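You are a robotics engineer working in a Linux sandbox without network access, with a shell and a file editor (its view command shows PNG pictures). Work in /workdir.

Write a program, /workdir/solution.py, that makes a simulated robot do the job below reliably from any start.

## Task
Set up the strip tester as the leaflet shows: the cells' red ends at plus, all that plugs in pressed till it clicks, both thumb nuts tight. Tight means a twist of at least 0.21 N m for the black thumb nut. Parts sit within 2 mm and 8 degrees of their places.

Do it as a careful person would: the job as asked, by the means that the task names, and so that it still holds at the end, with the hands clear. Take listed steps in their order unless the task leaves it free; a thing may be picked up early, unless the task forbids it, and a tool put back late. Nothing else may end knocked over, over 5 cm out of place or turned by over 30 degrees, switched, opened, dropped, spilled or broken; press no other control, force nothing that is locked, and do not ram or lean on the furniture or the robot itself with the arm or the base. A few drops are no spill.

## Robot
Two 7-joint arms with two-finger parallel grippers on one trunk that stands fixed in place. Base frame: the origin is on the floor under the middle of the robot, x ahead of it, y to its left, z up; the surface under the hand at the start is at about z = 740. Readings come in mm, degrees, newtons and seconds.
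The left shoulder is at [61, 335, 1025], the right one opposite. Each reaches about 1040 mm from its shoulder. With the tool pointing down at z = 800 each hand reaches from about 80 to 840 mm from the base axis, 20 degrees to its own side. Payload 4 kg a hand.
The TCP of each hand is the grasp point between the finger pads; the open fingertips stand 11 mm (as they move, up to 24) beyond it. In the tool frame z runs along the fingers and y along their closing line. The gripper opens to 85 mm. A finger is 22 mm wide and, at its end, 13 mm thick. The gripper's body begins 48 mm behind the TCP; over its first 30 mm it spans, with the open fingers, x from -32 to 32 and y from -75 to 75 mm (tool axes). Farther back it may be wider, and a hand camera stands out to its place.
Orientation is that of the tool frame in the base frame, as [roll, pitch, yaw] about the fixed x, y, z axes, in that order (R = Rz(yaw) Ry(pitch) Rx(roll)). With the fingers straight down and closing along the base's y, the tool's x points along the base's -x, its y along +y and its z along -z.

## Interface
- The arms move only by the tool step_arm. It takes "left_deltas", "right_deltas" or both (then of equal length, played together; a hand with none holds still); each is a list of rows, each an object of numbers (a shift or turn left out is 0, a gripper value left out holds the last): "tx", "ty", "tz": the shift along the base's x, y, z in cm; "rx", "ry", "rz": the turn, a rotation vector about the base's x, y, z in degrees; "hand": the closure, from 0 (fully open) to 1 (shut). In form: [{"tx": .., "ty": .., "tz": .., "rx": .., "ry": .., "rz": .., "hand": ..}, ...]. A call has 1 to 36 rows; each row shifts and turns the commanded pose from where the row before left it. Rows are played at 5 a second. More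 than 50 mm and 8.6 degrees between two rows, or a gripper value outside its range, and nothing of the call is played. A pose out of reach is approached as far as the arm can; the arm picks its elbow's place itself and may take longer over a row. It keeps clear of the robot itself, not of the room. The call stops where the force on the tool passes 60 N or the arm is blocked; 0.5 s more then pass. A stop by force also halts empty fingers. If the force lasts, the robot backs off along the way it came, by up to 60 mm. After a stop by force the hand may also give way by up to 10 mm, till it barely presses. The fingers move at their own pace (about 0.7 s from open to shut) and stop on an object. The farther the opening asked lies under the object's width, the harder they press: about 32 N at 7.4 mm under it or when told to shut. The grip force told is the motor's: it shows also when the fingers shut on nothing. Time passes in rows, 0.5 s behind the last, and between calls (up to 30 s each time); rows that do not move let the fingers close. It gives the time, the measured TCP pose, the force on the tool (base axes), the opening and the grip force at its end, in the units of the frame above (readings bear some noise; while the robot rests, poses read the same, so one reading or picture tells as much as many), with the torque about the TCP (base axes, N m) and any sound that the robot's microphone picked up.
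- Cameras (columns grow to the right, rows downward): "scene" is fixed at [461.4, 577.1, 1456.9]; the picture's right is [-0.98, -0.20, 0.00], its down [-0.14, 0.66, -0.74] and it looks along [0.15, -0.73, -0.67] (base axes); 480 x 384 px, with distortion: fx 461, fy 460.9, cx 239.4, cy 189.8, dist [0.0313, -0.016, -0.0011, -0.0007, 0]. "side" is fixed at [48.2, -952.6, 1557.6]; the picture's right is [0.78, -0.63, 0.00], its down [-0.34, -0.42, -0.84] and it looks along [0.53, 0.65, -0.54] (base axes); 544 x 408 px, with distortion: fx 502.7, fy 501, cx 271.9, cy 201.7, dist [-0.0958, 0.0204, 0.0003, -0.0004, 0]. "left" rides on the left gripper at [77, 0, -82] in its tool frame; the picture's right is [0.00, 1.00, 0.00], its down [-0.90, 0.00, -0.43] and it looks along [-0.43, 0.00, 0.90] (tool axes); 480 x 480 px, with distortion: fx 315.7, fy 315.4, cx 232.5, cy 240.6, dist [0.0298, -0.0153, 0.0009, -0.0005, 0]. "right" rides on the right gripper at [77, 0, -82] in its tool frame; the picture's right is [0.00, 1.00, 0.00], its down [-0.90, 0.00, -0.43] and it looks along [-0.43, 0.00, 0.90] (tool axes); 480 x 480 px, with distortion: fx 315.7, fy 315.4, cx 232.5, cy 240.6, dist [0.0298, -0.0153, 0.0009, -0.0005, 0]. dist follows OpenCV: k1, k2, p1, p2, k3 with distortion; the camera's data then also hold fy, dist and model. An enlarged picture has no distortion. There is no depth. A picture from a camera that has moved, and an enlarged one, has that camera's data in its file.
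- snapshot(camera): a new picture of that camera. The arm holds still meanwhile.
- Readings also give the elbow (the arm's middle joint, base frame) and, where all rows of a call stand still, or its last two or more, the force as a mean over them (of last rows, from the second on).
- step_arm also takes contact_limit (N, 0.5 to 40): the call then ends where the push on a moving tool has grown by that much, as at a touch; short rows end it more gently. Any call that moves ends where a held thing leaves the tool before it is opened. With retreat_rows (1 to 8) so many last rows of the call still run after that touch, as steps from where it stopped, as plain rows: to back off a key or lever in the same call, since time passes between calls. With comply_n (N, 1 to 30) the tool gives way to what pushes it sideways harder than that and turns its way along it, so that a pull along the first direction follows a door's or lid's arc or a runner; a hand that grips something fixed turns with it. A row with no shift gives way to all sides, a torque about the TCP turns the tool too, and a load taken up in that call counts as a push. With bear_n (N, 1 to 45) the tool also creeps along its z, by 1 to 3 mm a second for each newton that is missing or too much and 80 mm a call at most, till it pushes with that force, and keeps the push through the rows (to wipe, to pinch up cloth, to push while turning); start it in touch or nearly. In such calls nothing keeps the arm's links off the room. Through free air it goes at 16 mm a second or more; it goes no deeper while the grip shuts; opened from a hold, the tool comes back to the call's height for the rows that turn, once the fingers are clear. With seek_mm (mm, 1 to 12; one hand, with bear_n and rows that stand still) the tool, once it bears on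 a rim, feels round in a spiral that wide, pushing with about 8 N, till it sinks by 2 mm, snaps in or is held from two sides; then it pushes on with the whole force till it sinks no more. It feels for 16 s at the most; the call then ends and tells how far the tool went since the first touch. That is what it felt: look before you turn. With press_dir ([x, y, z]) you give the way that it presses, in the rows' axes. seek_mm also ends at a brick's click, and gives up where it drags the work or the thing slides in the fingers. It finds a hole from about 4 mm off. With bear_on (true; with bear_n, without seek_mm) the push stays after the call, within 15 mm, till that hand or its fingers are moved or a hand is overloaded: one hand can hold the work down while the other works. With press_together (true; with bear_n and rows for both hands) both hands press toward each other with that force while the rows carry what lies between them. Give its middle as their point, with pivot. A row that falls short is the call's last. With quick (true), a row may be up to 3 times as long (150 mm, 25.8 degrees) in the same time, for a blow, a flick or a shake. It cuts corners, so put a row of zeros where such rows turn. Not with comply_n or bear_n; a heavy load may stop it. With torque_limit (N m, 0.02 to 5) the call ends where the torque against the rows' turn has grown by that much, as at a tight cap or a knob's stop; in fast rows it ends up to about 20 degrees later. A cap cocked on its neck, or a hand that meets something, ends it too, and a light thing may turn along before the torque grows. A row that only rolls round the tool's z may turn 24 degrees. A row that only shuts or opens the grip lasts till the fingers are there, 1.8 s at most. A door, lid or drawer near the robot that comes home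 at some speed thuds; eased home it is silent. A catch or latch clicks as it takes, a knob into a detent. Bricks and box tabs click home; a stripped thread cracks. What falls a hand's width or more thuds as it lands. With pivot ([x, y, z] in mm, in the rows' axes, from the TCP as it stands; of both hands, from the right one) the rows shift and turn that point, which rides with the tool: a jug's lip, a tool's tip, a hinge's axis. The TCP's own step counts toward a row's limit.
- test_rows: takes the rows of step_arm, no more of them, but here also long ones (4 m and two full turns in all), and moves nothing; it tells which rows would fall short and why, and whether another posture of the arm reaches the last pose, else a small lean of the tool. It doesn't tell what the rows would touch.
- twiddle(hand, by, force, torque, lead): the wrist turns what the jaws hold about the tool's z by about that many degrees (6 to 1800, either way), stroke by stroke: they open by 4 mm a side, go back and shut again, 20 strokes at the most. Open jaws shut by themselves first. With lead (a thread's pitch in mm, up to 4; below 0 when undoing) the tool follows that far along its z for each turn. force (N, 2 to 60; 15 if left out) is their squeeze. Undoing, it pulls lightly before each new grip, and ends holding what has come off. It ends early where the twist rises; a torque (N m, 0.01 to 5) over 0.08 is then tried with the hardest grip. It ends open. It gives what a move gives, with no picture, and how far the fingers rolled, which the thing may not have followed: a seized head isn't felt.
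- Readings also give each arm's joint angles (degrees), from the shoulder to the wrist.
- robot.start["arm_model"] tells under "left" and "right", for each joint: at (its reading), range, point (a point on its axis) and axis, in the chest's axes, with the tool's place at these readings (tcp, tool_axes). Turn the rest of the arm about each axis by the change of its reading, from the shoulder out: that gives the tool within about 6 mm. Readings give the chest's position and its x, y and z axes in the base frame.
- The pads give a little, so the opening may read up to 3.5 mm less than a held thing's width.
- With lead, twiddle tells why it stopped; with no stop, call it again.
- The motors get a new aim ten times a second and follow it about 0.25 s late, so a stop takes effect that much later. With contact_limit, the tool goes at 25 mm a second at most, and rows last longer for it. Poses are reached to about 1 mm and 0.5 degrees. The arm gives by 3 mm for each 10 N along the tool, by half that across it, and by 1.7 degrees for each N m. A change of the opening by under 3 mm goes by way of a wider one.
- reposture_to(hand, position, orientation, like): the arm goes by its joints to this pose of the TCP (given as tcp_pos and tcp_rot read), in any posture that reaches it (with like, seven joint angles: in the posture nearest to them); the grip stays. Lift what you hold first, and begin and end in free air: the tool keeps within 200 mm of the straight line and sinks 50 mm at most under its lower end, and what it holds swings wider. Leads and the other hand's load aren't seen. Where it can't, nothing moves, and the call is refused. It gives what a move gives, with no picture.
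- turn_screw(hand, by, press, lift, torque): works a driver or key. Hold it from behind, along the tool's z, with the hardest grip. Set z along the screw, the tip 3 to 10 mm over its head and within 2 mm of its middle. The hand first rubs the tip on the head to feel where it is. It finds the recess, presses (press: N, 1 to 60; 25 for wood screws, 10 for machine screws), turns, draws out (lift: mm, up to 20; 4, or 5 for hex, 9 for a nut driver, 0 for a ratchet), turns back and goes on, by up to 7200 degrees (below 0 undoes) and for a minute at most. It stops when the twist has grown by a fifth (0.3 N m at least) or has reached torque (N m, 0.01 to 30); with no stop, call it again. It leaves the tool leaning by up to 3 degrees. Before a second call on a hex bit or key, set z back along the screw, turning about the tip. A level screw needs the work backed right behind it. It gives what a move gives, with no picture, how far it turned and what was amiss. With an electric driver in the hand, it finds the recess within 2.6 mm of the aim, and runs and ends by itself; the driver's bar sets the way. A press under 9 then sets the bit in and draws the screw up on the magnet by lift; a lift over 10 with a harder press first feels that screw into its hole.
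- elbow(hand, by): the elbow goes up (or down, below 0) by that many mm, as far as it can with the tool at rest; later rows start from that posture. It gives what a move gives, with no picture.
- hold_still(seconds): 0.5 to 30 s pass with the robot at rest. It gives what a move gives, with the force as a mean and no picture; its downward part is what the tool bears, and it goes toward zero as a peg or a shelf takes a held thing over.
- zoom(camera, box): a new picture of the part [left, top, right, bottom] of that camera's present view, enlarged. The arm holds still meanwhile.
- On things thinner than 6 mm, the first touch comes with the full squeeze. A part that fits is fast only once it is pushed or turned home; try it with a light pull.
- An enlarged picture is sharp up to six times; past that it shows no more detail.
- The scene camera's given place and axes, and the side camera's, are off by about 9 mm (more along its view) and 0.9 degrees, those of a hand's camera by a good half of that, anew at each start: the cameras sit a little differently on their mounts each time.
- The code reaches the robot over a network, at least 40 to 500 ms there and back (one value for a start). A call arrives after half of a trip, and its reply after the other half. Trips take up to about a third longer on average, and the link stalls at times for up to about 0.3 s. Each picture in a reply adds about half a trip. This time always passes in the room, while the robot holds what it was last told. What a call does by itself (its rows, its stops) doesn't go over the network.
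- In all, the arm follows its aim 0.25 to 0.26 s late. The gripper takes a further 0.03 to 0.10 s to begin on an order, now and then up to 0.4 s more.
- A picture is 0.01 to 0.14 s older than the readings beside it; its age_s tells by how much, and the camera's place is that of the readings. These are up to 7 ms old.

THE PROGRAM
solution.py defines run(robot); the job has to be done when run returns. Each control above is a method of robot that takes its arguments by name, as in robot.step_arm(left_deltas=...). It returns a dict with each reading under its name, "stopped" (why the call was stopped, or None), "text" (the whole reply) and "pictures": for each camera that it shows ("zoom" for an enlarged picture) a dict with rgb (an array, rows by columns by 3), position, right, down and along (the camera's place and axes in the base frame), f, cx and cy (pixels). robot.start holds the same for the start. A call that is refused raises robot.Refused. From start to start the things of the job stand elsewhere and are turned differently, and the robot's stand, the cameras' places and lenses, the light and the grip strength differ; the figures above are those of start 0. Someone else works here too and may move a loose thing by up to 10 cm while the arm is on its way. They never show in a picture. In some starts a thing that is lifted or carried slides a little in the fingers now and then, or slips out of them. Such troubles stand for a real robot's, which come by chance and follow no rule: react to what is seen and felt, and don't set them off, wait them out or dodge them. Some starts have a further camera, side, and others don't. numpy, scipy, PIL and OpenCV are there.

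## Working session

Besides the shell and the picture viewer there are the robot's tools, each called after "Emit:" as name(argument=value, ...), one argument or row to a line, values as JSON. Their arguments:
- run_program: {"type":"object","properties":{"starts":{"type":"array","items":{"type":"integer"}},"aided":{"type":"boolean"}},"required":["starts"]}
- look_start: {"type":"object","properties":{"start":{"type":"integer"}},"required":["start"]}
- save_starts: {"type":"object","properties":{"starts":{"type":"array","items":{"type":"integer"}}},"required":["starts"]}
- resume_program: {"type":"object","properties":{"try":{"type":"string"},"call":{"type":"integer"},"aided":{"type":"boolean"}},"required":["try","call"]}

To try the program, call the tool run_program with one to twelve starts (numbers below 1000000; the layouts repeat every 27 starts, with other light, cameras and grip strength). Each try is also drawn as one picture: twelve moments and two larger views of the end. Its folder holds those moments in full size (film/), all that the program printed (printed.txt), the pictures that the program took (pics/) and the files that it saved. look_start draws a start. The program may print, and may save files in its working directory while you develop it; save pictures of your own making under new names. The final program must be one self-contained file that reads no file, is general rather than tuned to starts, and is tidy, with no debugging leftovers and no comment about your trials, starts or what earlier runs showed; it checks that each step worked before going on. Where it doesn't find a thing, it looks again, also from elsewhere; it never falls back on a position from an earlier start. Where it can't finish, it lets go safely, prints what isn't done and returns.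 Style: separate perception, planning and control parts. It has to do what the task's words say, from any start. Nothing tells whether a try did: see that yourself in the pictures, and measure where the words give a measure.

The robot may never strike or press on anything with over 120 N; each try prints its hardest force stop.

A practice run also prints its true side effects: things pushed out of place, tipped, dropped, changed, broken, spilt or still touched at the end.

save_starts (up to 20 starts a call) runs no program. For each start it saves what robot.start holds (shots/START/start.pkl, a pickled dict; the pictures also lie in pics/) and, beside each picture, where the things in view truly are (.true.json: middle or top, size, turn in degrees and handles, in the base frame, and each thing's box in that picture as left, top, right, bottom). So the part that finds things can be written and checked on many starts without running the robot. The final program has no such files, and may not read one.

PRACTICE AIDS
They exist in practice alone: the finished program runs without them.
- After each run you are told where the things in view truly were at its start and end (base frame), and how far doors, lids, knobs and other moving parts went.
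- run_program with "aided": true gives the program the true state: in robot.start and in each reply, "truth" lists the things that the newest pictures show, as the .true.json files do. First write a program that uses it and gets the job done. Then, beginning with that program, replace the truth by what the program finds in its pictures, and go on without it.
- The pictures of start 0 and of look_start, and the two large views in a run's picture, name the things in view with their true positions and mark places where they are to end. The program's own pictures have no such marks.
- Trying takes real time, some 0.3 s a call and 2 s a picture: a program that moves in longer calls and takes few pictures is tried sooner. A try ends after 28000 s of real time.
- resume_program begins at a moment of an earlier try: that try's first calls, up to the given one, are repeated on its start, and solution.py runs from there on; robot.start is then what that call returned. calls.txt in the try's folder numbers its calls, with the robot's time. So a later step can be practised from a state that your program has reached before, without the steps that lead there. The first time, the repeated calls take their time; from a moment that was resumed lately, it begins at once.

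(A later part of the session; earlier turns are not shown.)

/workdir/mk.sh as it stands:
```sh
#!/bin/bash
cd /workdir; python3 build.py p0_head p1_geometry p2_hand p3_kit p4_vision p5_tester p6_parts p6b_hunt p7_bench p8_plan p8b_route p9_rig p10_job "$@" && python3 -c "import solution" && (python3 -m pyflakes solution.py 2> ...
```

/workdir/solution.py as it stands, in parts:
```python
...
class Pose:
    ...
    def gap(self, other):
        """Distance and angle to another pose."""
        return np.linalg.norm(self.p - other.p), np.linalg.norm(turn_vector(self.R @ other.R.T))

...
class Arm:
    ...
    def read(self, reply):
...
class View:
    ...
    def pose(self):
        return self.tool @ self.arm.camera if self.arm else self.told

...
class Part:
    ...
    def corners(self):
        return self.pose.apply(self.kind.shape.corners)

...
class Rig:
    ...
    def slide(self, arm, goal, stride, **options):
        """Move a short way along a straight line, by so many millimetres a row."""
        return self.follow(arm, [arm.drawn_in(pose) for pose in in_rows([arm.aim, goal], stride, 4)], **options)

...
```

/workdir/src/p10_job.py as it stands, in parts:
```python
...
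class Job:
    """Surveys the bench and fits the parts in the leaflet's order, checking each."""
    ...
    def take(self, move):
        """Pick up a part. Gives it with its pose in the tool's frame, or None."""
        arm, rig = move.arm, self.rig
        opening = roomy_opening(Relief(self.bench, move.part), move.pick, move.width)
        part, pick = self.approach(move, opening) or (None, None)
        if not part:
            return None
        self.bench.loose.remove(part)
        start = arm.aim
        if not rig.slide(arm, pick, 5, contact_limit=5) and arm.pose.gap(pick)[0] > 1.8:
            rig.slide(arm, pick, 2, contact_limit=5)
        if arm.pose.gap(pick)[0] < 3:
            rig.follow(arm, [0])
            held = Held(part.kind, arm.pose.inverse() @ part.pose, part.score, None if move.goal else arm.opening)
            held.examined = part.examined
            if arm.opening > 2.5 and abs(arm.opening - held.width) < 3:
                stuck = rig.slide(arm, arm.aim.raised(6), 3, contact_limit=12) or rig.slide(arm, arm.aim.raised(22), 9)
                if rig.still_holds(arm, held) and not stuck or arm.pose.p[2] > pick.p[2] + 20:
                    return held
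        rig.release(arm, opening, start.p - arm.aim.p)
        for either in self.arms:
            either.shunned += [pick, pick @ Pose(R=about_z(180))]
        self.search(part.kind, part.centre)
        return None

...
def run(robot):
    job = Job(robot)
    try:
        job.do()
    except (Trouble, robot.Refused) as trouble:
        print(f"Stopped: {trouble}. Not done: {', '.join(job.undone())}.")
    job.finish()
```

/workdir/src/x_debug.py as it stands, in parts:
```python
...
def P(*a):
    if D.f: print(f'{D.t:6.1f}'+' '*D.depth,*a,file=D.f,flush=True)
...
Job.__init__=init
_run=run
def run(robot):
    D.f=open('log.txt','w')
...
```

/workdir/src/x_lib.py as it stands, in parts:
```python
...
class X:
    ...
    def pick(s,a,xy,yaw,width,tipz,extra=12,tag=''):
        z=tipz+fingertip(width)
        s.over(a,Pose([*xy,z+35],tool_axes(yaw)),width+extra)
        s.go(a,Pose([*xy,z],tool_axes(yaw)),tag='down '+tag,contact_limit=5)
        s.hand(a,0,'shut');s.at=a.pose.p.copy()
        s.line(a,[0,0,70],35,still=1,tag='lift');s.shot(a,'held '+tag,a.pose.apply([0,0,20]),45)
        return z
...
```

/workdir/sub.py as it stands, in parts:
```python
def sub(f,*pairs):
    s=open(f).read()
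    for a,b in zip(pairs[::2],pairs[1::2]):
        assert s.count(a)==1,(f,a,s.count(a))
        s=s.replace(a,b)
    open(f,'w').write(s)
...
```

```bash
cd /workdir && grep -n 'TAKE.*strip' runs/020_start180/log.txt | cut -c1-200; awk '/TAKE.*strip/{on=1} on{print} /take ->/{on=0}' runs/020_start180/log.txt | sed -E 's/stopped in row ([0-9]+) \((left|right) hand\):/r\1/; s/contact_limit/cl/; s/ +/ /g; s/\[ /[/g' | grep -v 'travel' | cut -c1-180 | head -60
```

```text
184: 365.6 TAKE <move 24.3 L <sample strip [513.8  14.5 745.1] t11 h-88 s0.77> pick [516.2 -54.0 764.5] y-88 l[0 0] w34 to None STAGE>
205: 435.2 TAKE <move 2.4 L <sample strip [575.0 365.9 742.7] t0 h-88 s0.86> pick [575.0 365.9 765.5] y-88 l[0 0] w34 to [658.9 109.4 800.0] fit>
228: 530.4 TAKE <move 6.9 L <sample strip [661.0 341.8 742.3] t1 h-86 s0.85> pick [662.2 332.0 766.1] y94 l[-1  0] w34 to [658.9 109.4 800.0] fit>
252: 620.6 TAKE <move 13.5 L <sample strip [640.9 341.5 742.7] t0 h-88 s0.83> pick [641.2 331.5 765.5] y92 l[0 0] w34 to [658.9 109.4 800.0] fit>
 365.6 TAKE <move 24.3 L <sample strip [513.8 14.5 745.1] t11 h-88 s0.77> pick [516.2 -54.0 764.5] y-88 l[0 0] w34 to None STAGE>
 397.2 ~ sight sample strip v42 s0.83 c1.00 [0.5 -0.3 -0.0][0.0 0.0 -0.0]
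 402.2 . slide L 5 [517.0 -53.3 763.6] y-88 l[0 0] e [0.3 1.0 -0.9] 0.2 F [0.2 -0.2 -0.3] T [-1 -1 1] w52.5/0 sw37 cl=5 
 404.0 . take L 1 [517.0 -53.6 763.8] y-88 l[0 0] e [0.2 0.3 -0.4] 0.3 F [1.2 0.2 0.1] T [2 -1 -3] w33.0/35 sw38 
 405.6 . slide L 3 [518.0 -54.2 769.4] y-88 l[0 0] e [1.1 -0.4 -0.6] 0.2 F [-0.6 0.2 0.0] T [1 -2 2] w33.0/34 sw37 cl=12 
 407.2 . slide L 3 [517.0 -53.4 791.2] y-88 l[0 0] e [-0.3 0.5 -0.6] 0.1 F [1.4 0.2 -0.1] T [-1 1 0] w33.0/35 sw38 
 407.2 take -> <sample strip [67.8 -1.0 18.7] t168 h180 s0.83>
 435.2 TAKE <move 2.4 L <sample strip [575.0 365.9 742.7] t0 h-88 s0.86> pick [575.0 365.9 765.5] y-88 l[0 0] w34 to [658.9 109.4 800.0] fit>
 459.4 ~ sight sample strip v47 s0.91 c1.00 [0.1 0.8 -0.0][0.0 0.0 0.0]
 464.4 . slide L 6 [576.3 366.0 765.3] y-88 l[0 0] e [1.2 -0.7 -0.2] 0.2 F [-0.3 0.2 -0.2] T [2 0 0] w52.5/0 sw37 cl=5 
 466.4 . take L 1 [576.3 365.8 765.8] y-88 l[0 0] e [0.7 -0.6 0.4] 0.5 F [-0.4 0.7 -0.2] T [0 5 -2] w0.0/22 sw36 
 468.8 . release L 5 [574.3 367.0 789.5] y-88 l[0 0] e [-1.1 0.0 -1.0] 0.3 F [-0.3 0.0 0.7] T [-2 -2 2] w52.2/0 sw36 
 468.8 SEARCH sample strip [575.1 366.7 742.7]
 468.8 SCAN [575.1 366.7 760.0]
 485.5 hunt#1 v48+4 r160 34s <sample strip [660.9 340.9 742.7] t0 h-86 s0.78> <sample strip [660.9 340.9 742.7] t0 h-86 s0.78> <sample strip [660.9 340.9 742.7] t0 h-86 s0.78>
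 485.5 EXAMINE <sample strip [660.9 340.9 742.7] t0 h-86 s0.78>
 530.4 hunt#2 v52+4 r12 16s <sample strip [661.0 341.8 742.3] t1 h-86 s0.85> <sample strip [661.0 341.8 742.7] t0 h-87 s0.84> <sample strip [661.0 341.8 742.7] t0 h-87 s0.84>
 530.4 examine -> True
 530.4 take -> None
 530.4 TAKE <move 6.9 L <sample strip [661.0 341.8 742.3] t1 h-86 s0.85> pick [662.2 332.0 766.1] y94 l[-1 0] w34 to [658.9 109.4 800.0] fit>
 550.8 ~ sight sample strip v56 s0.91 c1.00 [0.1 -0.0 0.0][0.0 -0.0 -0.0]
 555.8 . slide L 5 [660.8 333.0 766.5] y93 l[-2 0] e [-1.5 1.0 0.4] 0.2 F [-0.2 0.9 0.3] T [1 0 -1] w52.5/0 sw11 cl=5 
 557.0 . slide L 1 [661.1 331.8 767.7] y93 l[-1 0] e [-1.2 -0.2 1.6] 0.2 F [-0.4 -0.7 0.3] T [-1 -1 -1] w52.5/0 sw12 cl=5 
 558.7 . take L 1 [661.3 332.2 769.7] y93 l[-1 0] e [-0.5 0.3 3.0] 0.1 F [-0.1 0.0 3.8] T [-1 1 -2] w0.2/25 sw12 
 561.3 . release L 5 [660.6 332.3 792.5] y93 l[-1 0] e [-2.2 0.5 0.7] 0.2 F [-0.1 -0.4 0.3] T [2 -2 -1] w51.9/0 sw12 
 561.3 SEARCH sample strip [661.1 341.8 742.3]
 561.3 SCAN [661.1 341.8 760.0]
 576.0 hunt#3 v57+4 r160 36s <sample strip [641.2 340.9 742.3] t2 h-88 s0.67> <sample strip [641.2 340.9 742.3] t2 h-88 s0.67> <sample strip [641.2 340.9 742.3] t2 h-88 s0.67>
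 576.0 EXAMINE <sample strip [641.2 340.9 742.3] t2 h-88 s0.67>
 620.6 hunt#4 v61+4 r12 17s <sample strip [640.9 341.5 742.7] t0 h-88 s0.83> <sample strip [640.9 341.5 742.7] t0 h-88 s0.83> <sample strip [640.9 341.5 742.7] t0 h-88 s0.83>
 620.6 examine -> True
 620.6 take -> None
 620.6 TAKE <move 13.5 L <sample strip [640.9 341.5 742.7] t0 h-88 s0.83> pick [641.2 331.5 765.5] y92 l[0 0] w34 to [658.9 109.4 800.0] fit>
 648.0 ~ sight sample strip v65 s0.85 c1.00 [0.6 -0.2 -0.0][-0.0 0.0 0.0]
 653.1 . slide L 6 [642.0 331.6 765.1] y92 l[0 0] e [0.2 0.3 -0.4] 0.2 F [-0.8 0.2 -1.1] T [1 -4 5] w51.8/0 sw5 cl=5 
 654.6 . take L 1 [642.5 331.7 765.8] y92 l[0 0] e [0.6 0.3 0.5] 0.1 F [-0.1 -0.7 -0.1] T [1 0 0] w34.2/35 sw5 
 656.3 . slide L 3 [642.0 331.7 770.7] y92 l[0 0] e [-0.1 0.2 -0.8] 0.1 F [0.5 -0.5 -0.7] T [-2 -2 -2] w34.2/35 sw5 cl=12 
 658.0 . slide L 3 [641.7 330.3 792.5] y92 l[0 0] e [-0.4 -1.3 -0.7] 0.1 F [0.9 1.0 0.5] T [-1 -1 4] w34.2/35 sw4 
 658.0 take -> <sample strip [-9.6 0.6 23.1] t180 h0 s0.85>
```

```bash
cd /workdir && cat src/p6_parts.py
```

```text
# Scores from which a part may be there, from which close views settle it, and from which one view does.
FOUND, SURE, PLAIN = 0.3, 0.57, 0.7


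def white_balance(views, tester):
    """Take the colour of the tester's deck as white for each hand's camera."""
    bare = tester.apply(level_grid(np.arange(-22, 12, 4), np.arange(-125, 126, 10), 0).reshape(-1, 3))
    for arm in dict.fromkeys(view.arm for view in views):
        samples = [v.sample(v.rgb, v.project(bare))[v.shows(bare)] for v in views if v.arm is arm]
        arm.white = np.median(np.vstack(samples), 0).astype(np.float32)


def edge_field(colours):
    """For each pixel its edge's strength, up to 1, times the cosine and sine of twice its angle from the rows' axis."""
    channels = cv2.transform(colours, np.float32([[1 / 3, 1 / 3, 1 / 3], [1, -1, 0], [0.5, 0.5, -1]]))
    dx, dy = cv2.Sobel(channels, -1, 0, 1, scale=0.25), cv2.Sobel(channels, -1, 1, 0, scale=0.25)
    xx, yy, xy = (cv2.transform(p, np.ones((1, 3), np.float32)) for p in (dx * dx, dy * dy, dx * dy))
    contrast = np.sqrt(xx + yy) / (channels[..., 0] + 0.25) + 1e-6
    strength = contrast / (contrast + 0.06) * (contrast / cv2.dilate(contrast, np.ones((3, 3))))
    return np.dstack([xx - yy, 2 * xy]) * (strength / (xx + yy + 1e-9))[..., None]


class Levels:
    """Edges and colours of several views, laid over each other on level planes.

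    Only what really lies at a plane's height comes out sharp on it.
    """

    BINS = 8

    def __init__(self, views, centre, half, cell=1.5):
        self.cell = cell
        self.xs, self.ys = (c + np.arange(-int(h / cell), int(h / cell) + 1) * cell for c, h in zip(centre, half))
        self.base = TABLE + 15
        self.flat = [self.flatten(view) for view in views]
        self.cache = {}

    def flatten(self, view):
        """The view's edge directions, colours and cover on the base plane."""
        grid = level_grid(self.xs, self.ys, self.base)
        pixels, eye = view.project(grid), view.pose.p
        cover = view.sample(view.clear, pixels, cv2.INTER_NEAREST) * (angle_between(grid - eye, -UP) < 56)
        cover = cv2.erode(cover.astype(np.float32), np.ones((5, 5)))
        blur = 0.45 * self.cell * view.focal[0] / (eye[2] - self.base)
        colours = view.sample(cv2.GaussianBlur(view.colours, (0, 0), blur), pixels)
        return eye, np.dstack([edge_field(colours), colours, np.ones_like(cover)]) * cover[..., None]

    def remember(self, key, make):
        if key not in self.cache:
            self.cache[key] = make()
        return self.cache[key]

    def plane(self, z):
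        def make():
            total = 0.0
            for eye, image in self.flat:
                zoom = (eye[2] - self.base) / (eye[2] - z)
                row, column = (eye[:2] - [self.xs[0], self.ys[0]]) / self.cell * (1 - zoom)
                total = total + cv2.warpAffine(image, np.array([[zoom, 0, column], [0, zoom, row]]), image.shape[1::-1],
                                               flags=cv2.INTER_LINEAR | cv2.WARP_INVERSE_MAP)
            return total[..., :2] / (total[..., 5:] + 0.3), total[..., 2:5] / (total[..., 5:] + 1e-3)
        return self.remember(z, make)

    def edges(self, z, direction):
        """How strongly an edge runs near each cell, across the direction of that bin, from 0 to 100."""
        def make():
            angle = 2 * np.pi * direction / self.BINS
            response = self.plane(z)[0] @ np.float32([np.cos(angle), np.sin(angle)])
            return (100 * (response + cv2.dilate(response, np.ones((3, 3)))) / 2).astype(np.int16)
        return self.remember((z, direction), make)

    def tint(self, z, tint):
        """How well the colours near each cell fit a tint, from 0 to 100."""
        def make():
            field, colours = self.plane(z)
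            likeness = tint.likeness(cv2.blur(colours, (3, 3)))
            if tint.printed:
                likeness *= np.minimum(cv2.blur(np.linalg.norm(field, axis=2), (9, 9)) / tint.printed, 1) ** 2
            return (100 * likeness).astype(np.int16)
        return self.remember((z, tint), make)

    def mean(self, maps, points):
        """For every cell, the mean of the maps at the points' offsets from it, from 0 to 1."""
        total = np.zeros((len(self.xs), len(self.ys)), np.int16)
        for image, shift in zip(maps, np.round(points[:, :2] / self.cell).astype(int)):
            target, source = (tuple(slice(max(-k, 0), max(n - max(k, 0), 0)) for k, n in zip(s, total.shape)) for s in (shift, -shift))
            total[target] += image[source]
        return total * np.float32(0.01 / len(points))

    def match(self, kind, pose, index):
        """How well a part in this pose fits when its middle is moved over each cell; index picks its edges."""
        def level(point):
            return 3 * round(point[2] / 3)

        score = 1.0
        for group in index:
            points, along = pose.apply(kind.shape.points[group]), kind.shape.tangents[group] @ pose.R.T
            bins = np.round(np.arctan2(along[:, 0], -along[:, 1]) / np.pi * self.BINS).astype(int) % self.BINS
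            score = score * np.maximum(self.mean([self.edges(level(p), b) for p, b in zip(points, bins)], points), 0)
        score = np.sqrt(score)
        for tint, points, shown in kind.swatches(pose.local(pose.p + 3000 * UP)):
            if shown.any():
                points = pose.apply(points[shown])
                score *= 0.1 + 0.9 * self.mean([self.tint(level(p), tint) for p in points], points)
        return score

    def candidates(self, kind, rests, count):
        """The likeliest poses of such a part, as (score, pose)."""
        shape, poses = kind.shape, []
        best, which = np.zeros((2, len(self.xs), len(self.ys)), np.float32)
        for rest in rests:
            index = shape.visible_edges(rest.local(rest.apply(shape.centre) + 3000 * UP))[0]
            along = np.abs(shape.tangents[index] @ rest.R.T)
            groups = [index[(along.argmax(1) == axis) & (along[:, 2] < 0.6)] for axis in (0, 1)]
            groups = [group[np.linspace(0, len(group) - 1, 20).astype(int)] for group in groups]
            alike = [Pose(R=rest.R @ R @ rest.R.T) for R in kind.turns.R]
            period = min([p.heading % 360 for p in alike if p.tilt < 1 and abs(p.heading) > 1] + [360])
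            for heading in np.linspace(0, period, int(period / min(15, 280 / shape.radius) + 0.9), endpoint=False):
                poses.append(Pose(R=about_z(heading)) @ rest)
                score = self.match(kind, poses[-1], groups)
                np.copyto(which, len(poses) - 1, where=score > best)
                np.maximum(best, score, out=best)
        apart = np.ones((int(max(12, shape.radius / 3) / self.cell) | 1,) * 2)
        peaks = np.argwhere((best == cv2.dilate(best, apart)) & (best > 0.12))
        peaks = peaks[np.argsort(-best[tuple(peaks.T)])[:count]]
        return [(best[i, j], poses[int(which[i, j])].shifted([self.xs[i], self.ys[j], 0])) for i, j in peaks]


class Part:
    """A thing of some kind, with its pose in the base frame.

    examined tells that it was seen closely from several sides, and slack that it has yet to be pressed or tightened.
    """

    def __init__(self, kind, pose, score=1.0):
        self.kind, self.pose, self.score = kind, pose, score
        self.examined = self.slack = False

    @property
    def centre(self):
        return self.pose.apply(self.kind.shape.centre)

    @property
    def corners(self):
        return self.pose.apply(self.kind.shape.corners)

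    def tops(self):
        """Points on its upper surface, one over each whole millimetre of x and y."""
        points = []
        for solid in self.kind.shape.solids:
            corners = self.pose.apply(solid.corners)
            x, y = np.meshgrid(*[np.arange(int(c.min()) - 2, c.max() + 2) for c in corners.T[:2]])
            points.append(np.c_[x.ravel(), y.ravel(), solid.top(self.pose, x, y).ravel()])
        return np.vstack(points).astype(np.float32)

    @property
    def placed(self):
        return self.kind.shape, self.pose

    def sits_at(self, place, distance, angle):
        """Whether it is within a distance and an angle of a pose, or of one that is alike."""
        return (np.linalg.norm(self.centre - place.apply(self.kind.shape.centre)) < distance
                and min(Pose(R=R).gap(Pose(R=place.R))[1] for R in self.pose.R @ self.kind.turns.R) < angle + 8 * (len(self.kind.turns.p) > 2))

    def overlaps(self, other):
        if np.linalg.norm(self.centre - other.centre) > self.kind.shape.radius + other.kind.shape.radius:
            return False
        return any(a.kind.shape.distance(a.pose.local(b.pose.apply(b.kind.core))).min() < -1.5
                   for a, b in ((self, other), (other, self)))


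def views_of(part, views, most=6):
    """The views that show most of a part from not too far aside."""
    corners = part.pose.apply(part.kind.core)
    ranked = [(view.shows(corners).mean() * np.cos(np.radians(angle_between(view.pose.p - part.centre, UP))), view) for view in views]
    return [view for merit, view in sorted(ranked, key=lambda pair: -pair[0])[:most] if merit > 0.35]


def colour_fit(part, views):
    """How well the pictures show the part's colours where it should be, from 0 to 1."""
    likeness = [[0.0]] + [[1.0] for _ in part.kind.tints[1:]]
    for view in views:
        colours = view.remember("smooth", lambda: cv2.blur(view.colours, (3, 3)))
        for samples, (tint, points, shown) in zip(likeness, part.kind.swatches(part.pose.local(view.pose.p))):
            points = part.pose.apply(points[shown])
            samples.extend(tint.likeness(view.sample(colours, view.project(points))[view.shows(points)]))
    return np.prod([np.mean(samples[len(samples) > 3:]) for samples in likeness])


def refit(part, views, blockers, spread, reaches, axes=np.eye(3)):
    """The part as the views show it near its supposed pose, scored by its edges and colours."""
    shape = part.kind.shape
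    part = Part(part.kind, fit_pose(shape, part.pose, views, spread, reaches, axes, blockers))
    part.score = edge_support(shape, part.pose, views, blockers, 0.7)[0] * (0.3 + 0.7 * colour_fit(part, views))
    return part


def settle(part, views, blockers):
    """Refine a rough pose from several views and score it. A part that lies nearly flat is laid flat."""
    kind, views = part.kind, views_of(part, views)
    if len(views) < 2:
        return Part(kind, part.pose, 0.0)
    propped = kind.perches or not laid_flat(kind, part.pose)
    free = [4, 4, 4, 8, 8, 8] if propped else [3, 3, 1, 2, 2, 8]
    pose = fit_pose(kind.shape, part.pose, views, free, (4, 3, 2, 1.5) if propped else (2, 1.5), blockers=blockers)
    flat = laid_flat(kind, pose)
    return refit(Part(kind, flat or pose), views, blockers, [2, 2, 0, 0, 0, 4] if flat else free, (1.2, 1))


def laid_flat(kind, pose):
    """The nearest pose in which the part rests level on the table, or None if it is not close to one."""
    centre = pose.apply(kind.shape.centre)
    for rest in [kind.upright, *kind.tumbles]:
        ups = (kind.turns.R @ rest.R[2]) @ pose.R.T
        up = ups[ups[:, 2].argmax()]
        lift = rest.apply(kind.shape.centre)[2] - centre[2]
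        if abs(lift) < 2.0 and np.radians(angle_between(up, UP)) * kind.shape.radius < 2.0:
            return pose.swung(turn_between(up, UP), centre).raised(lift)
    return None


class Held(Part):
    """A part between the pads, with its pose in the tool's frame and the width that is held, by default that of two faces."""

    def __init__(self, kind, pose, score=1.0, width=None):
        alike = pose @ kind.turns
        self.pinch = max(kind.pinches, key=lambda pinch: np.abs(alike.R[:, 1, pinch.axis]).max())
        self.width = width or (self.pinch.high - self.pinch.low)[self.pinch.axis]
        super().__init__(kind, alike[np.round(np.abs(alike.R[:, 1, self.pinch.axis]), 4).argmax()], score)

    def squared(self):
        """The same, once the pads have squared and centred it."""
        axis, middle = self.pose.R[:, self.pinch.axis], self.pose.apply((self.pinch.low + self.pinch.high) / 2)
        return Held(self.kind, self.pose.swung(turn_between(axis, [0, np.sign(axis[1]), 0]), middle).shifted([0, -middle[1], 0]))


def find_parts(views, centre, half, wanted, known):
    """Look in a region for the wanted numbers of upright parts, by kind, apart from the known things."""
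    levels, found = Levels(views, centre, half), []
    blockers = [thing.placed for thing in known if thing.kind is TESTER]
    for kind, count in wanted.items():
        rough = levels.candidates(kind, [kind.upright, *kind.perches], 40)
        rough = [(score, pose) for score, pose in rough if not any(map(Part(kind, pose).overlaps, known))][:count + 3]
        found += [settle(Part(kind, pose), views, blockers) for score, pose in rough
                  if score > 0.55 * rough[min(count, len(rough)) - 1][0]]
    parts = []
    for part in sorted(found, key=lambda p: -p.score):
        room = sum(p.kind is part.kind for p in parts) < wanted[part.kind]
        if room and part.score > FOUND and not any(part.overlaps(other) for other in parts + known):
            parts.append(part)
    return parts
```

```bash
cd /workdir && cat > /tmp/e.py <<'EOF'
exec(open('sub.py').read())
sub('src/p10_job.py','''        start = arm.aim
        if not rig.slide(arm, pick, 5, contact_limit=5) and arm.pose.gap(pick)[0] > 1.8:
            rig.slide(arm, pick, 2, contact_limit=5)
''','''        start, ceiling = arm.aim, pick.p[2] + np.ptp(part.corners[:, 2]) / 10
        for stride in (5, 2, 2, 2):
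            if rig.slide(arm, pick, stride, contact_limit=5) or arm.pose.gap(pick)[0] < 1.8 and arm.pose.p[2] < ceiling:
                break
''','''    except (Trouble, robot.Refused) as trouble:
''','''    except Exception as trouble:
''')
sub('src/x_debug.py','''_run=run
''','''_do=Job.do
def do(self):
    try:_do(self)
    except Exception as e:
        if not isinstance(e,Trouble):P(traceback.format_exc());print(traceback.format_exc()[-700:])
        raise
Job.do=do
_run=run
''')
EOF
python3 /tmp/e.py; cat sub.py; ./mk.sh x_debug; grep -n 'ceiling' solution.py
```

```text
def sub(f,*pairs):
    s=open(f).read()
    for a,b in zip(pairs[::2],pairs[1::2]):
        assert s.count(a)==1,(f,a,s.count(a))
        s=s.replace(a,b)
    open(f,'w').write(s)
def cut(f,a,b,new):
    s=open(f).read();i=s.index(a);j=s.index(b,i) if b else len(s)
    open(f,'w').write(s[:i]+new+s[j:])
2278:        start, ceiling = arm.aim, pick.p[2] + np.ptp(part.corners[:, 2]) / 10
2280:            if rig.slide(arm, pick, stride, contact_limit=5) or arm.pose.gap(pick)[0] < 1.8 and arm.pose.p[2] < ceiling:
```

Emit:
run_program(
  starts=[189,163,177,178,179,181,182,184,185,187,170,172],
)

```text
start 189: the simulator could not run this start; take another

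start 163: the simulator could not run this start; take another

start 177: the simulator could not run this start; take another

start 178: the simulator could not run this start; take another

start 179: the simulator could not run this start; take another

start 181: the program ran to its end; ended at 1616 s after 469 calls; force stops 0; side effects: none; picture: runs/023_start181/film.png
truly, at the start (base frame, mm): white end stop middle [517.0, 278.0, 756.0], turned 162.0 degrees; spacer sleeve middle [660.0, -84.0, 756.0], turned 107.0 degrees; white end stop middle [770.0, 366.0, 756.0], turned 66.0 degrees; spacer sleeve middle [471.0, -162.0, 756.0], turned 48.0 degrees; sample strip middle [583.0, 13.0, 755.0], turned -123.0 degrees; clear press plate middle [585.0, 250.0, 756.0], turned -90.0 degrees; brown probe block middle [689.0, 299.0, 752.0], turned 172.0 degrees; brown probe block middle [509.0, 197.0, 752.0], turned -62.0 degrees; brown probe block middle [454.0, 197.0, 752.0], turned -98.0 degrees; brown probe block middle [682.0, 351.0, 752.0], turned 96.0 degrees; brown probe block middle [510.0, 133.0, 752.0], turned -62.0 degrees; brown probe block middle [453.0, -42.0, 752.0], turned 168.0 degrees; black thumb nut middle [716.0, -146.0, 747.0], turned -102.0 degrees; black thumb nut middle [772.0, -155.0, 747.0], turned 26.0 degrees; teal round cell middle [543.0, -158.0, 749.0], turned 80.0 degrees; teal round cell middle [600.0, -105.0, 751.0], turned -90.0 degrees
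truly, at the end (base frame, mm): white end stop middle [759.0, 40.0, 790.0], turned -90.0 degrees; spacer sleeve middle [759.0, 214.0, 790.0], turned 127.0 degrees; white end stop middle [758.0, 179.0, 790.0], turned 90.0 degrees; spacer sleeve middle [759.0, 6.0, 790.0], turned 79.0 degrees; sample strip middle [759.0, 110.0, 803.0], turned -90.0 degrees; clear press plate middle [760.0, 111.0, 811.0], turned -90.0 degrees; brown probe block middle [759.0, 162.0, 788.0], turned -90.0 degrees; brown probe block middle [759.0, 121.0, 788.0], turned 91.0 degrees; brown probe block middle [759.0, 142.0, 788.0], turned -90.0 degrees; brown probe block middle [759.0, 57.0, 788.0], turned -90.0 degrees; brown probe block middle [759.0, 99.0, 788.0], turned -90.0 degrees; brown probe block middle [759.0, 79.0, 788.0], turned 90.0 degrees; black thumb nut middle [759.0, 214.0, 822.0], turned -110.0 degrees; black thumb nut middle [759.0, 6.0, 822.0], turned 17.0 degrees; teal round cell middle [681.0, 214.0, 785.0], turned -90.0 degrees; teal round cell middle [681.0, 148.0, 785.0], turned -90.0 degrees
fitted 20 t 1615.5 drops 0

start 182: the program ran to its end; ended at 1460 s after 451 calls; force stops 0; side effects: none; picture: runs/023_start182/film.png
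truly, at the start (base frame, mm): white end stop middle [451.0, 192.0, 756.0], turned 169.0 degrees; spacer sleeve middle [757.0, -243.0, 756.0], turned 16.0 degrees; white end stop middle [762.0, 205.0, 756.0], turned 115.0 degrees; spacer sleeve middle [612.0, -292.0, 756.0], turned 101.0 degrees; sample strip middle [535.0, -68.0, 755.0], turned -86.0 degrees; clear press plate middle [535.0, 150.0, 756.0], turned -90.0 degrees; brown probe block middle [681.0, 316.0, 752.0], turned 178.0 degrees; brown probe block middle [475.0, 276.0, 752.0], turned 122.0 degrees; brown probe block middle [624.0, 202.0, 752.0], turned -23.0 degrees; brown probe block middle [460.0, 125.0, 752.0], turned -104.0 degrees; brown probe block middle [466.0, 29.0, 752.0], turned -24.0 degrees; brown probe block middle [701.0, 231.0, 752.0], turned -106.0 degrees; black thumb nut middle [766.0, -180.0, 747.0], turned 122.0 degrees; black thumb nut middle [654.0, -198.0, 747.0], turned -6.0 degrees; teal round cell middle [464.0, -107.0, 747.0], turned -134.0 degrees; teal round cell middle [542.0, -161.0, 747.0], turned -174.0 degrees
truly, at the end (base frame, mm): white end stop middle [709.0, 79.0, 790.0], turned 90.0 degrees; spacer sleeve middle [709.0, 114.0, 790.0], turned 42.0 degrees; white end stop middle [709.0, -59.0, 790.0], turned -90.0 degrees; spacer sleeve middle [709.0, -95.0, 790.0], turned 48.0 degrees; sample strip middle [709.0, 10.0, 803.0], turned -90.0 degrees; clear press plate middle [710.0, 9.0, 811.0], turned -90.0 degrees; brown probe block middle [709.0, -43.0, 788.0], turned -90.0 degrees; brown probe block middle [709.0, 41.0, 788.0], turned 90.0 degrees; brown probe block middle [709.0, -22.0, 788.0], turned -90.0 degrees; brown probe block middle [709.0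, -1.0, 788.0], turned -90.0 degrees; brown probe block middle [709.0, 62.0, 788.0], turned -90.0 degrees; brown probe block middle [709.0, 20.0, 788.0], turned -90.0 degrees; black thumb nut middle [709.0, 114.0, 822.0], turned 69.0 degrees; black thumb nut middle [709.0, -94.0, 822.0], turned -44.0 degrees; teal round cell middle [631.0, 114.0, 784.0], turned -90.0 degrees; teal round cell middle [631.0, 48.0, 785.0], turned -90.0 degrees
fitted 20 t 1460.1 drops 0

start 184: the simulator could not run this start; take another

start 185: the program ran to its end; ended at 1540 s after 467 calls; force stops 0; side effects: none; picture: runs/023_start185/film.png
truly, at the start (base frame, mm): white end stop middle [646.0, 165.0, 756.0], turned 178.0 degrees; spacer sleeve middle [755.0, -222.0, 756.0], turned -43.0 degrees; white end stop middle [727.0, 269.0, 756.0], turned -58.0 degrees; spacer sleeve middle [479.0, -325.0, 756.0], turned -37.0 degrees; sample strip middle [499.0, -216.0, 752.0], turned 96.0 degrees; clear press plate middle [535.0, 96.0, 756.0], turned -91.0 degrees; brown probe block middle [442.0, 240.0, 752.0], turned -86.0 degrees; brown probe block middle [408.0, -137.0, 752.0], turned -92.0 degrees; brown probe block middle [447.0, 111.0, 752.0], turned 126.0 degrees; brown probe block middle [605.0, 239.0, 752.0], turned 5.0 degrees; brown probe block middle [424.0, -14.0, 752.0], turned -86.0 degrees; brown probe block middle [597.0, 114.0, 752.0], turned 71.0 degrees; black thumb nut middle [694.0, -291.0, 747.0], turned -72.0 degrees; black thumb nut middle [629.0, -311.0, 747.0], turned 86.0 degrees; teal round cell middle [421.0, -195.0, 747.0], turned 26.0 degrees; teal round cell middle [550.0, -255.0, 751.0], turned -90.0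 degrees
truly, at the end (base frame, mm): white end stop middle [709.0, 29.0, 790.0], turned 90.0 degrees; spacer sleeve middle [709.0, 64.0, 790.0], turned -47.0 degrees; white end stop middle [709.0, -109.0, 790.0], turned -90.0 degrees; spacer sleeve middle [709.0, -144.0, 790.0], turned -9.0 degrees; sample strip middle [709.0, -41.0, 803.0], turned -90.0 degrees; clear press plate middle [709.0, -40.0, 811.0], turned -90.0 degrees; brown probe block middle [709.0, 12.0, 788.0], turned -90.0 degrees; brown probe block middle [709.0, -30.0, 788.0], turned 90.0 degrees; brown probe block middle [709.0, -51.0, 788.0], turned 90.0 degrees; brown probe block middle [709.0, -72.0, 788.0], turned 90.0 degrees; brown probe block middle [709.0, -9.0, 788.0], turned -90.0 degrees; brown probe block middle [709.0, -93.0, 788.0], turned -90.0 degrees; black thumb nut middle [709.0, 64.0, 822.0], turned -97.0 degrees; black thumb nut middle [709.0, -144.0, 822.0], turned 98.0 degrees; teal round cell middle [631.0, -2.0, 784.0], turned -90.0 degrees; teal round cell middle [631.0, 64.0, 785.0], turned -90.0 degrees
fitted 20 t 1539.8 drops 0

start 187: the program ran to its end; ended at 1452 s after 414 calls; force stops 0; side effects: none; picture: runs/023_start187/film.png
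truly, at the start (base frame, mm): white end stop middle [748.0, 217.0, 756.0], turned -147.0 degrees; spacer sleeve middle [621.0, -303.0, 756.0], turned -116.0 degrees; white end stop middle [659.0, 175.0, 756.0], turned -146.0 degrees; spacer sleeve middle [723.0, -200.0, 756.0], turned -143.0 degrees; sample strip middle [550.0, -100.0, 753.0], turned 60.0 degrees; clear press plate middle [535.0, 100.0, 756.0], turned -90.0 degrees; brown probe block middle [447.0, 244.0, 752.0], turned -46.0 degrees; brown probe block middle [438.0, 180.0, 752.0], turned 148.0 degrees; brown probe block middle [599.0, 230.0, 752.0], turned 111.0 degrees; brown probe block middle [457.0, 85.0, 752.0], turned 10.0 degrees; brown probe block middle [441.0, -135.0, 752.0], turned -40.0 degrees; brown probe block middle [431.0, -18.0, 752.0], turned -68.0 degrees; black thumb nut middle [752.0, -274.0, 747.0], turned -98.0 degrees; black thumb nut middle [737.0, -408.0, 747.0], turned 132.0 degrees; teal round cell middle [500.0, -255.0, 751.0], turned -90.0 degrees; teal round cell middle [592.0, -217.0, 747.0], turned -52.0 degrees
truly, at the end (base frame, mm): white end stop middle [710.0, 29.0, 790.0], turned 90.0 degrees; spacer sleeve middle [709.0, -144.0, 790.0], turned -87.0 degrees; white end stop middle [710.0, -109.0, 790.0], turned -91.0 degrees; spacer sleeve middle [709.0, 64.0, 790.0], turned -152.0 degrees; sample strip middle [710.0, -41.0, 803.0], turned -90.0 degrees; clear press plate middle [709.0, -41.0, 811.0], turned -90.0 degrees; brown probe block middle [709.0, -93.0, 788.0], turned -90.0 degrees; brown probe block middle [709.0, -72.0, 788.0], turned 90.0 degrees; brown probe block middle [709.0, 12.0, 788.0], turned 90.0 degrees; brown probe block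 middle [709.0, -51.0, 788.0], turned 90.0 degrees; brown probe block middle [709.0, -9.0, 788.0], turned -90.0 degrees; brown probe block middle [709.0, -30.0, 788.0], turned -90.0 degrees; black thumb nut middle [709.0, -144.0, 822.0], turned -103.0 degrees; black thumb nut middle [709.0, 64.0, 822.0], turned 129.0 degrees; teal round cell middle [631.0, -2.0, 784.0], turned -90.0 degrees; teal round cell middle [631.0, 64.0, 785.0], turned -90.0 degrees
fitted 20 t 1452.1 drops 0

start 170: the simulator could not run this start; take another

start 172: the program did not end by itself; ended at 55 s after 40 calls; force stops 0; side effects: none; picture: runs/023_start172/film.png
truly, at the start (base frame, mm): white end stop middle [813.0, 245.0, 756.0], turned 37.0 degrees; spacer sleeve middle [730.0, -245.0, 756.0], turned -70.0 degrees; white end stop middle [493.0, 234.0, 756.0], turned -64.0 degrees; spacer sleeve middle [772.0, -348.0, 756.0], turned 110.0 degrees; sample strip middle [585.0, -115.0, 755.0], turned -90.0 degrees; clear press plate middle [585.0, 100.0, 756.0], turned -90.0 degrees; brown probe block middle [522.0, 91.0, 752.0], turned -93.0 degrees; brown probe block middle [527.0, -56.0, 752.0], turned 167.0 degrees; brown probe block middle [641.0, 173.0, 752.0], turned -3.0 degrees; brown probe block middle [751.0, 210.0, 752.0], turned -33.0 degrees; brown probe block middle [632.0, -131.0, 752.0], turned 65.0 degrees; brown probe block middle [490.0, -278.0, 752.0], turned 19.0 degrees; black thumb nut middle [677.0, -242.0, 747.0], turned 26.0 degrees; black thumb nut middle [727.0, -310.0, 747.0], turned 93.0 degrees; teal round cell middle [550.0, -255.0, 751.0], turned -90.0 degrees; teal round cell middle [600.0, -255.0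, 751.0], turned -90.0 degrees
truly, at the end (base frame, mm): white end stop middle [813.0, 245.0, 756.0], turned 37.0 degrees; spacer sleeve middle [730.0, -245.0, 756.0], turned -70.0 degrees; white end stop middle [493.0, 234.0, 756.0], turned -64.0 degrees; spacer sleeve middle [772.0, -348.0, 756.0], turned 110.0 degrees; sample strip middle [585.0, -115.0, 755.0], turned -90.0 degrees; clear press plate middle [585.0, 100.0, 756.0], turned -90.0 degrees; brown probe block middle [522.0, 91.0, 752.0], turned -93.0 degrees; brown probe block middle [527.0, -56.0, 752.0], turned 167.0 degrees; brown probe block middle [641.0, 173.0, 752.0], turned -3.0 degrees; brown probe block middle [751.0, 210.0, 752.0], turned -33.0 degrees; brown probe block middle [632.0, -131.0, 752.0], turned 65.0 degrees; brown probe block middle [490.0, -278.0, 752.0], turned 19.0 degrees; black thumb nut middle [677.0, -242.0, 747.0], turned 26.0 degrees; black thumb nut middle [727.0, -310.0, 747.0], turned 93.0 degrees; teal round cell middle [550.0, -255.0, 751.0], turned -90.0 degrees; teal round cell middle [600.0, -255.0, 751.0], turned -90.0 degrees
```

```bash
cd /workdir; ls -la --time-style=full-iso runs/023_start172 runs/023_start189 runs/023_start181 2>&1 | head -40; ls -d runs/023*; cat runs/023_start172/printed.txt; tail -n 5 runs/023_start172/log.txt | cut -c1-300; tail -n 4 runs/023_start172/calls.txt; free -m; df -h /workdir /tmp | cat; cat /sys/fs/cgroup/memory.max /sys/fs/cgroup/memory.peak /sys/fs/cgroup/memory.events 2>/dev/null; dmesg 2>/dev/null | tail -5
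```

```text
runs/023_start172:
total 1600
drwxr-xr-x  4 agent agent    4096 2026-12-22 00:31:19.203369971 +0000 .
drwxr-xr-x 62 agent agent    4096 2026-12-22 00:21:51.003350388 +0000 ..
-rw-r--r--  1 agent agent     675 1970-01-01 00:00:00.000000000 +0000 calls.txt
drwxr-xr-x  2 agent agent    4096 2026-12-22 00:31:18.855369959 +0000 film
-rw-r--r--  1 agent agent 1472950 1970-01-01 00:00:00.000000000 +0000 film.png
-rw-r--r--  1 agent agent    3201 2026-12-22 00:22:04.039350837 +0000 log.txt
drwxr-xr-x  2 agent agent    4096 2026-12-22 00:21:58.851946092 +0000 pics
-rw-r--r--  1 agent agent       0 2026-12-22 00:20:16.089857378 +0000 printed.txt
-rw-r--r--  1 agent agent  137244 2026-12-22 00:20:14.569904840 +0000 solution.py

runs/023_start181:
total 9576
drwxr-xr-x  4 agent agent    4096 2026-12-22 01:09:54.443449764 +0000 .
drwxr-xr-x 62 agent agent    4096 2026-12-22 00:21:51.003350388 +0000 ..
-rw-r--r--  1 agent agent    9474 1970-01-01 00:00:00.000000000 +0000 calls.txt
drwxr-xr-x  2 agent agent    4096 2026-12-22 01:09:54.211449756 +0000 film
-rw-r--r--  1 agent agent 1508257 1970-01-01 00:00:00.000000000 +0000 film.png
-rw-r--r--  1 agent agent 8035440 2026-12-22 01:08:58.507447836 +0000 log.pkl
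-rw-r--r--  1 agent agent   69826 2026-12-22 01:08:58.451447834 +0000 log.txt
drwxr-xr-x  2 agent agent   12288 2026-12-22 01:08:52.583447632 +0000 pics
-rw-r--r--  1 agent agent      27 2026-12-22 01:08:58.451447834 +0000 printed.txt
-rw-r--r--  1 agent agent  137244 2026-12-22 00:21:51.017804471 +0000 solution.py

runs/023_start189:
total 160
drwxr-xr-x  4 agent agent   4096 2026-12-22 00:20:20.267347261 +0000 .
drwxr-xr-x 62 agent agent   4096 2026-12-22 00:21:51.003350388 +0000 ..
drwxr-xr-x  2 agent agent   4096 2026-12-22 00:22:10.503351060 +0000 .link
-rw-r--r--  1 agent agent   4256 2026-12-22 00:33:01.407373493 +0000 log.txt
drwxr-xr-x  2 agent agent   4096 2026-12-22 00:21:59.407461313 +0000 pics
-rw-r--r--  1 agent agent      0 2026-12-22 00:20:16.225334632 +0000 printed.txt
-rw-r--r--  1 agent agent 137244 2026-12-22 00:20:14.802177614 +0000 solution.py
runs/023_start163
runs/023_start170
runs/023_start172
runs/023_start177
runs/023_start178
runs/023_start179
runs/023_start181
runs/023_start182
runs/023_start184
runs/023_start185
runs/023_start187
runs/023_start189
  44.8  . glide R 4 [ 688.1 -218.7  977.8] y-165 l[20  0] e [-0.4 -1.3 -0.2] 0.1 F [ 0.1 -0.4  0.9] T [ 1 -1  0] w85.2/0 sw15 1,36,-20,74,21,54,-10 
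  46.7  . glide R 4 [ 689.4 -328.9  977.1] y-165 l[20  0] e [ 0.9 -1.5 -0.9] 0.2 F [0.4 0.0 0.2] T [ 0 -1  2] w85.2/0 sw15 -12,35,-22,77,18,51,3 
  48.7  . glide R 5 [ 707.1 -305.7 1055.2] y-180 l[36  0] e [ 1.1  1.8 -0.0] 0.3 F [-0.3  0.5 -0.6] T [ 0 -2 -5] w85.2/0 sw9 -9,25,-17,85,16,36,-15 
  50.3  . glide R 3 [ 707.0 -356.0 1054.1] y-180 l[36  0] e [ 1.0  1.5 -1.1] 0.2 F [-0.4 -0.6  0.7] T [ 4 -1  3] w85.2/0 sw10 -17,25,-20,85,13,35,-7 
  55.3  . glide R 20 [ 378.9 -470.7 1031.9] y-70 l[0 0] e [-1.1 -0.7  1.9] 0.2 F [ 0.6  0.0 -0.4] T [ 1 -3  1] w85.2/0 sw11 -67,12,-51,101,10,72,123 
37 48.9 s zoom
38 50.3 s step_arm
39 50.5 s zoom
40 55.3 s step_arm
               total        used        free      shared  buff/cache   available
Mem:            3987         356        3659          13         190        3630
Swap:              0           0           0
Filesystem      Size  Used Avail Use% Mounted on
/dev/vda        252G  3.3G   78G   5% /
/dev/vda        252G  3.3G   78G   5% /
```

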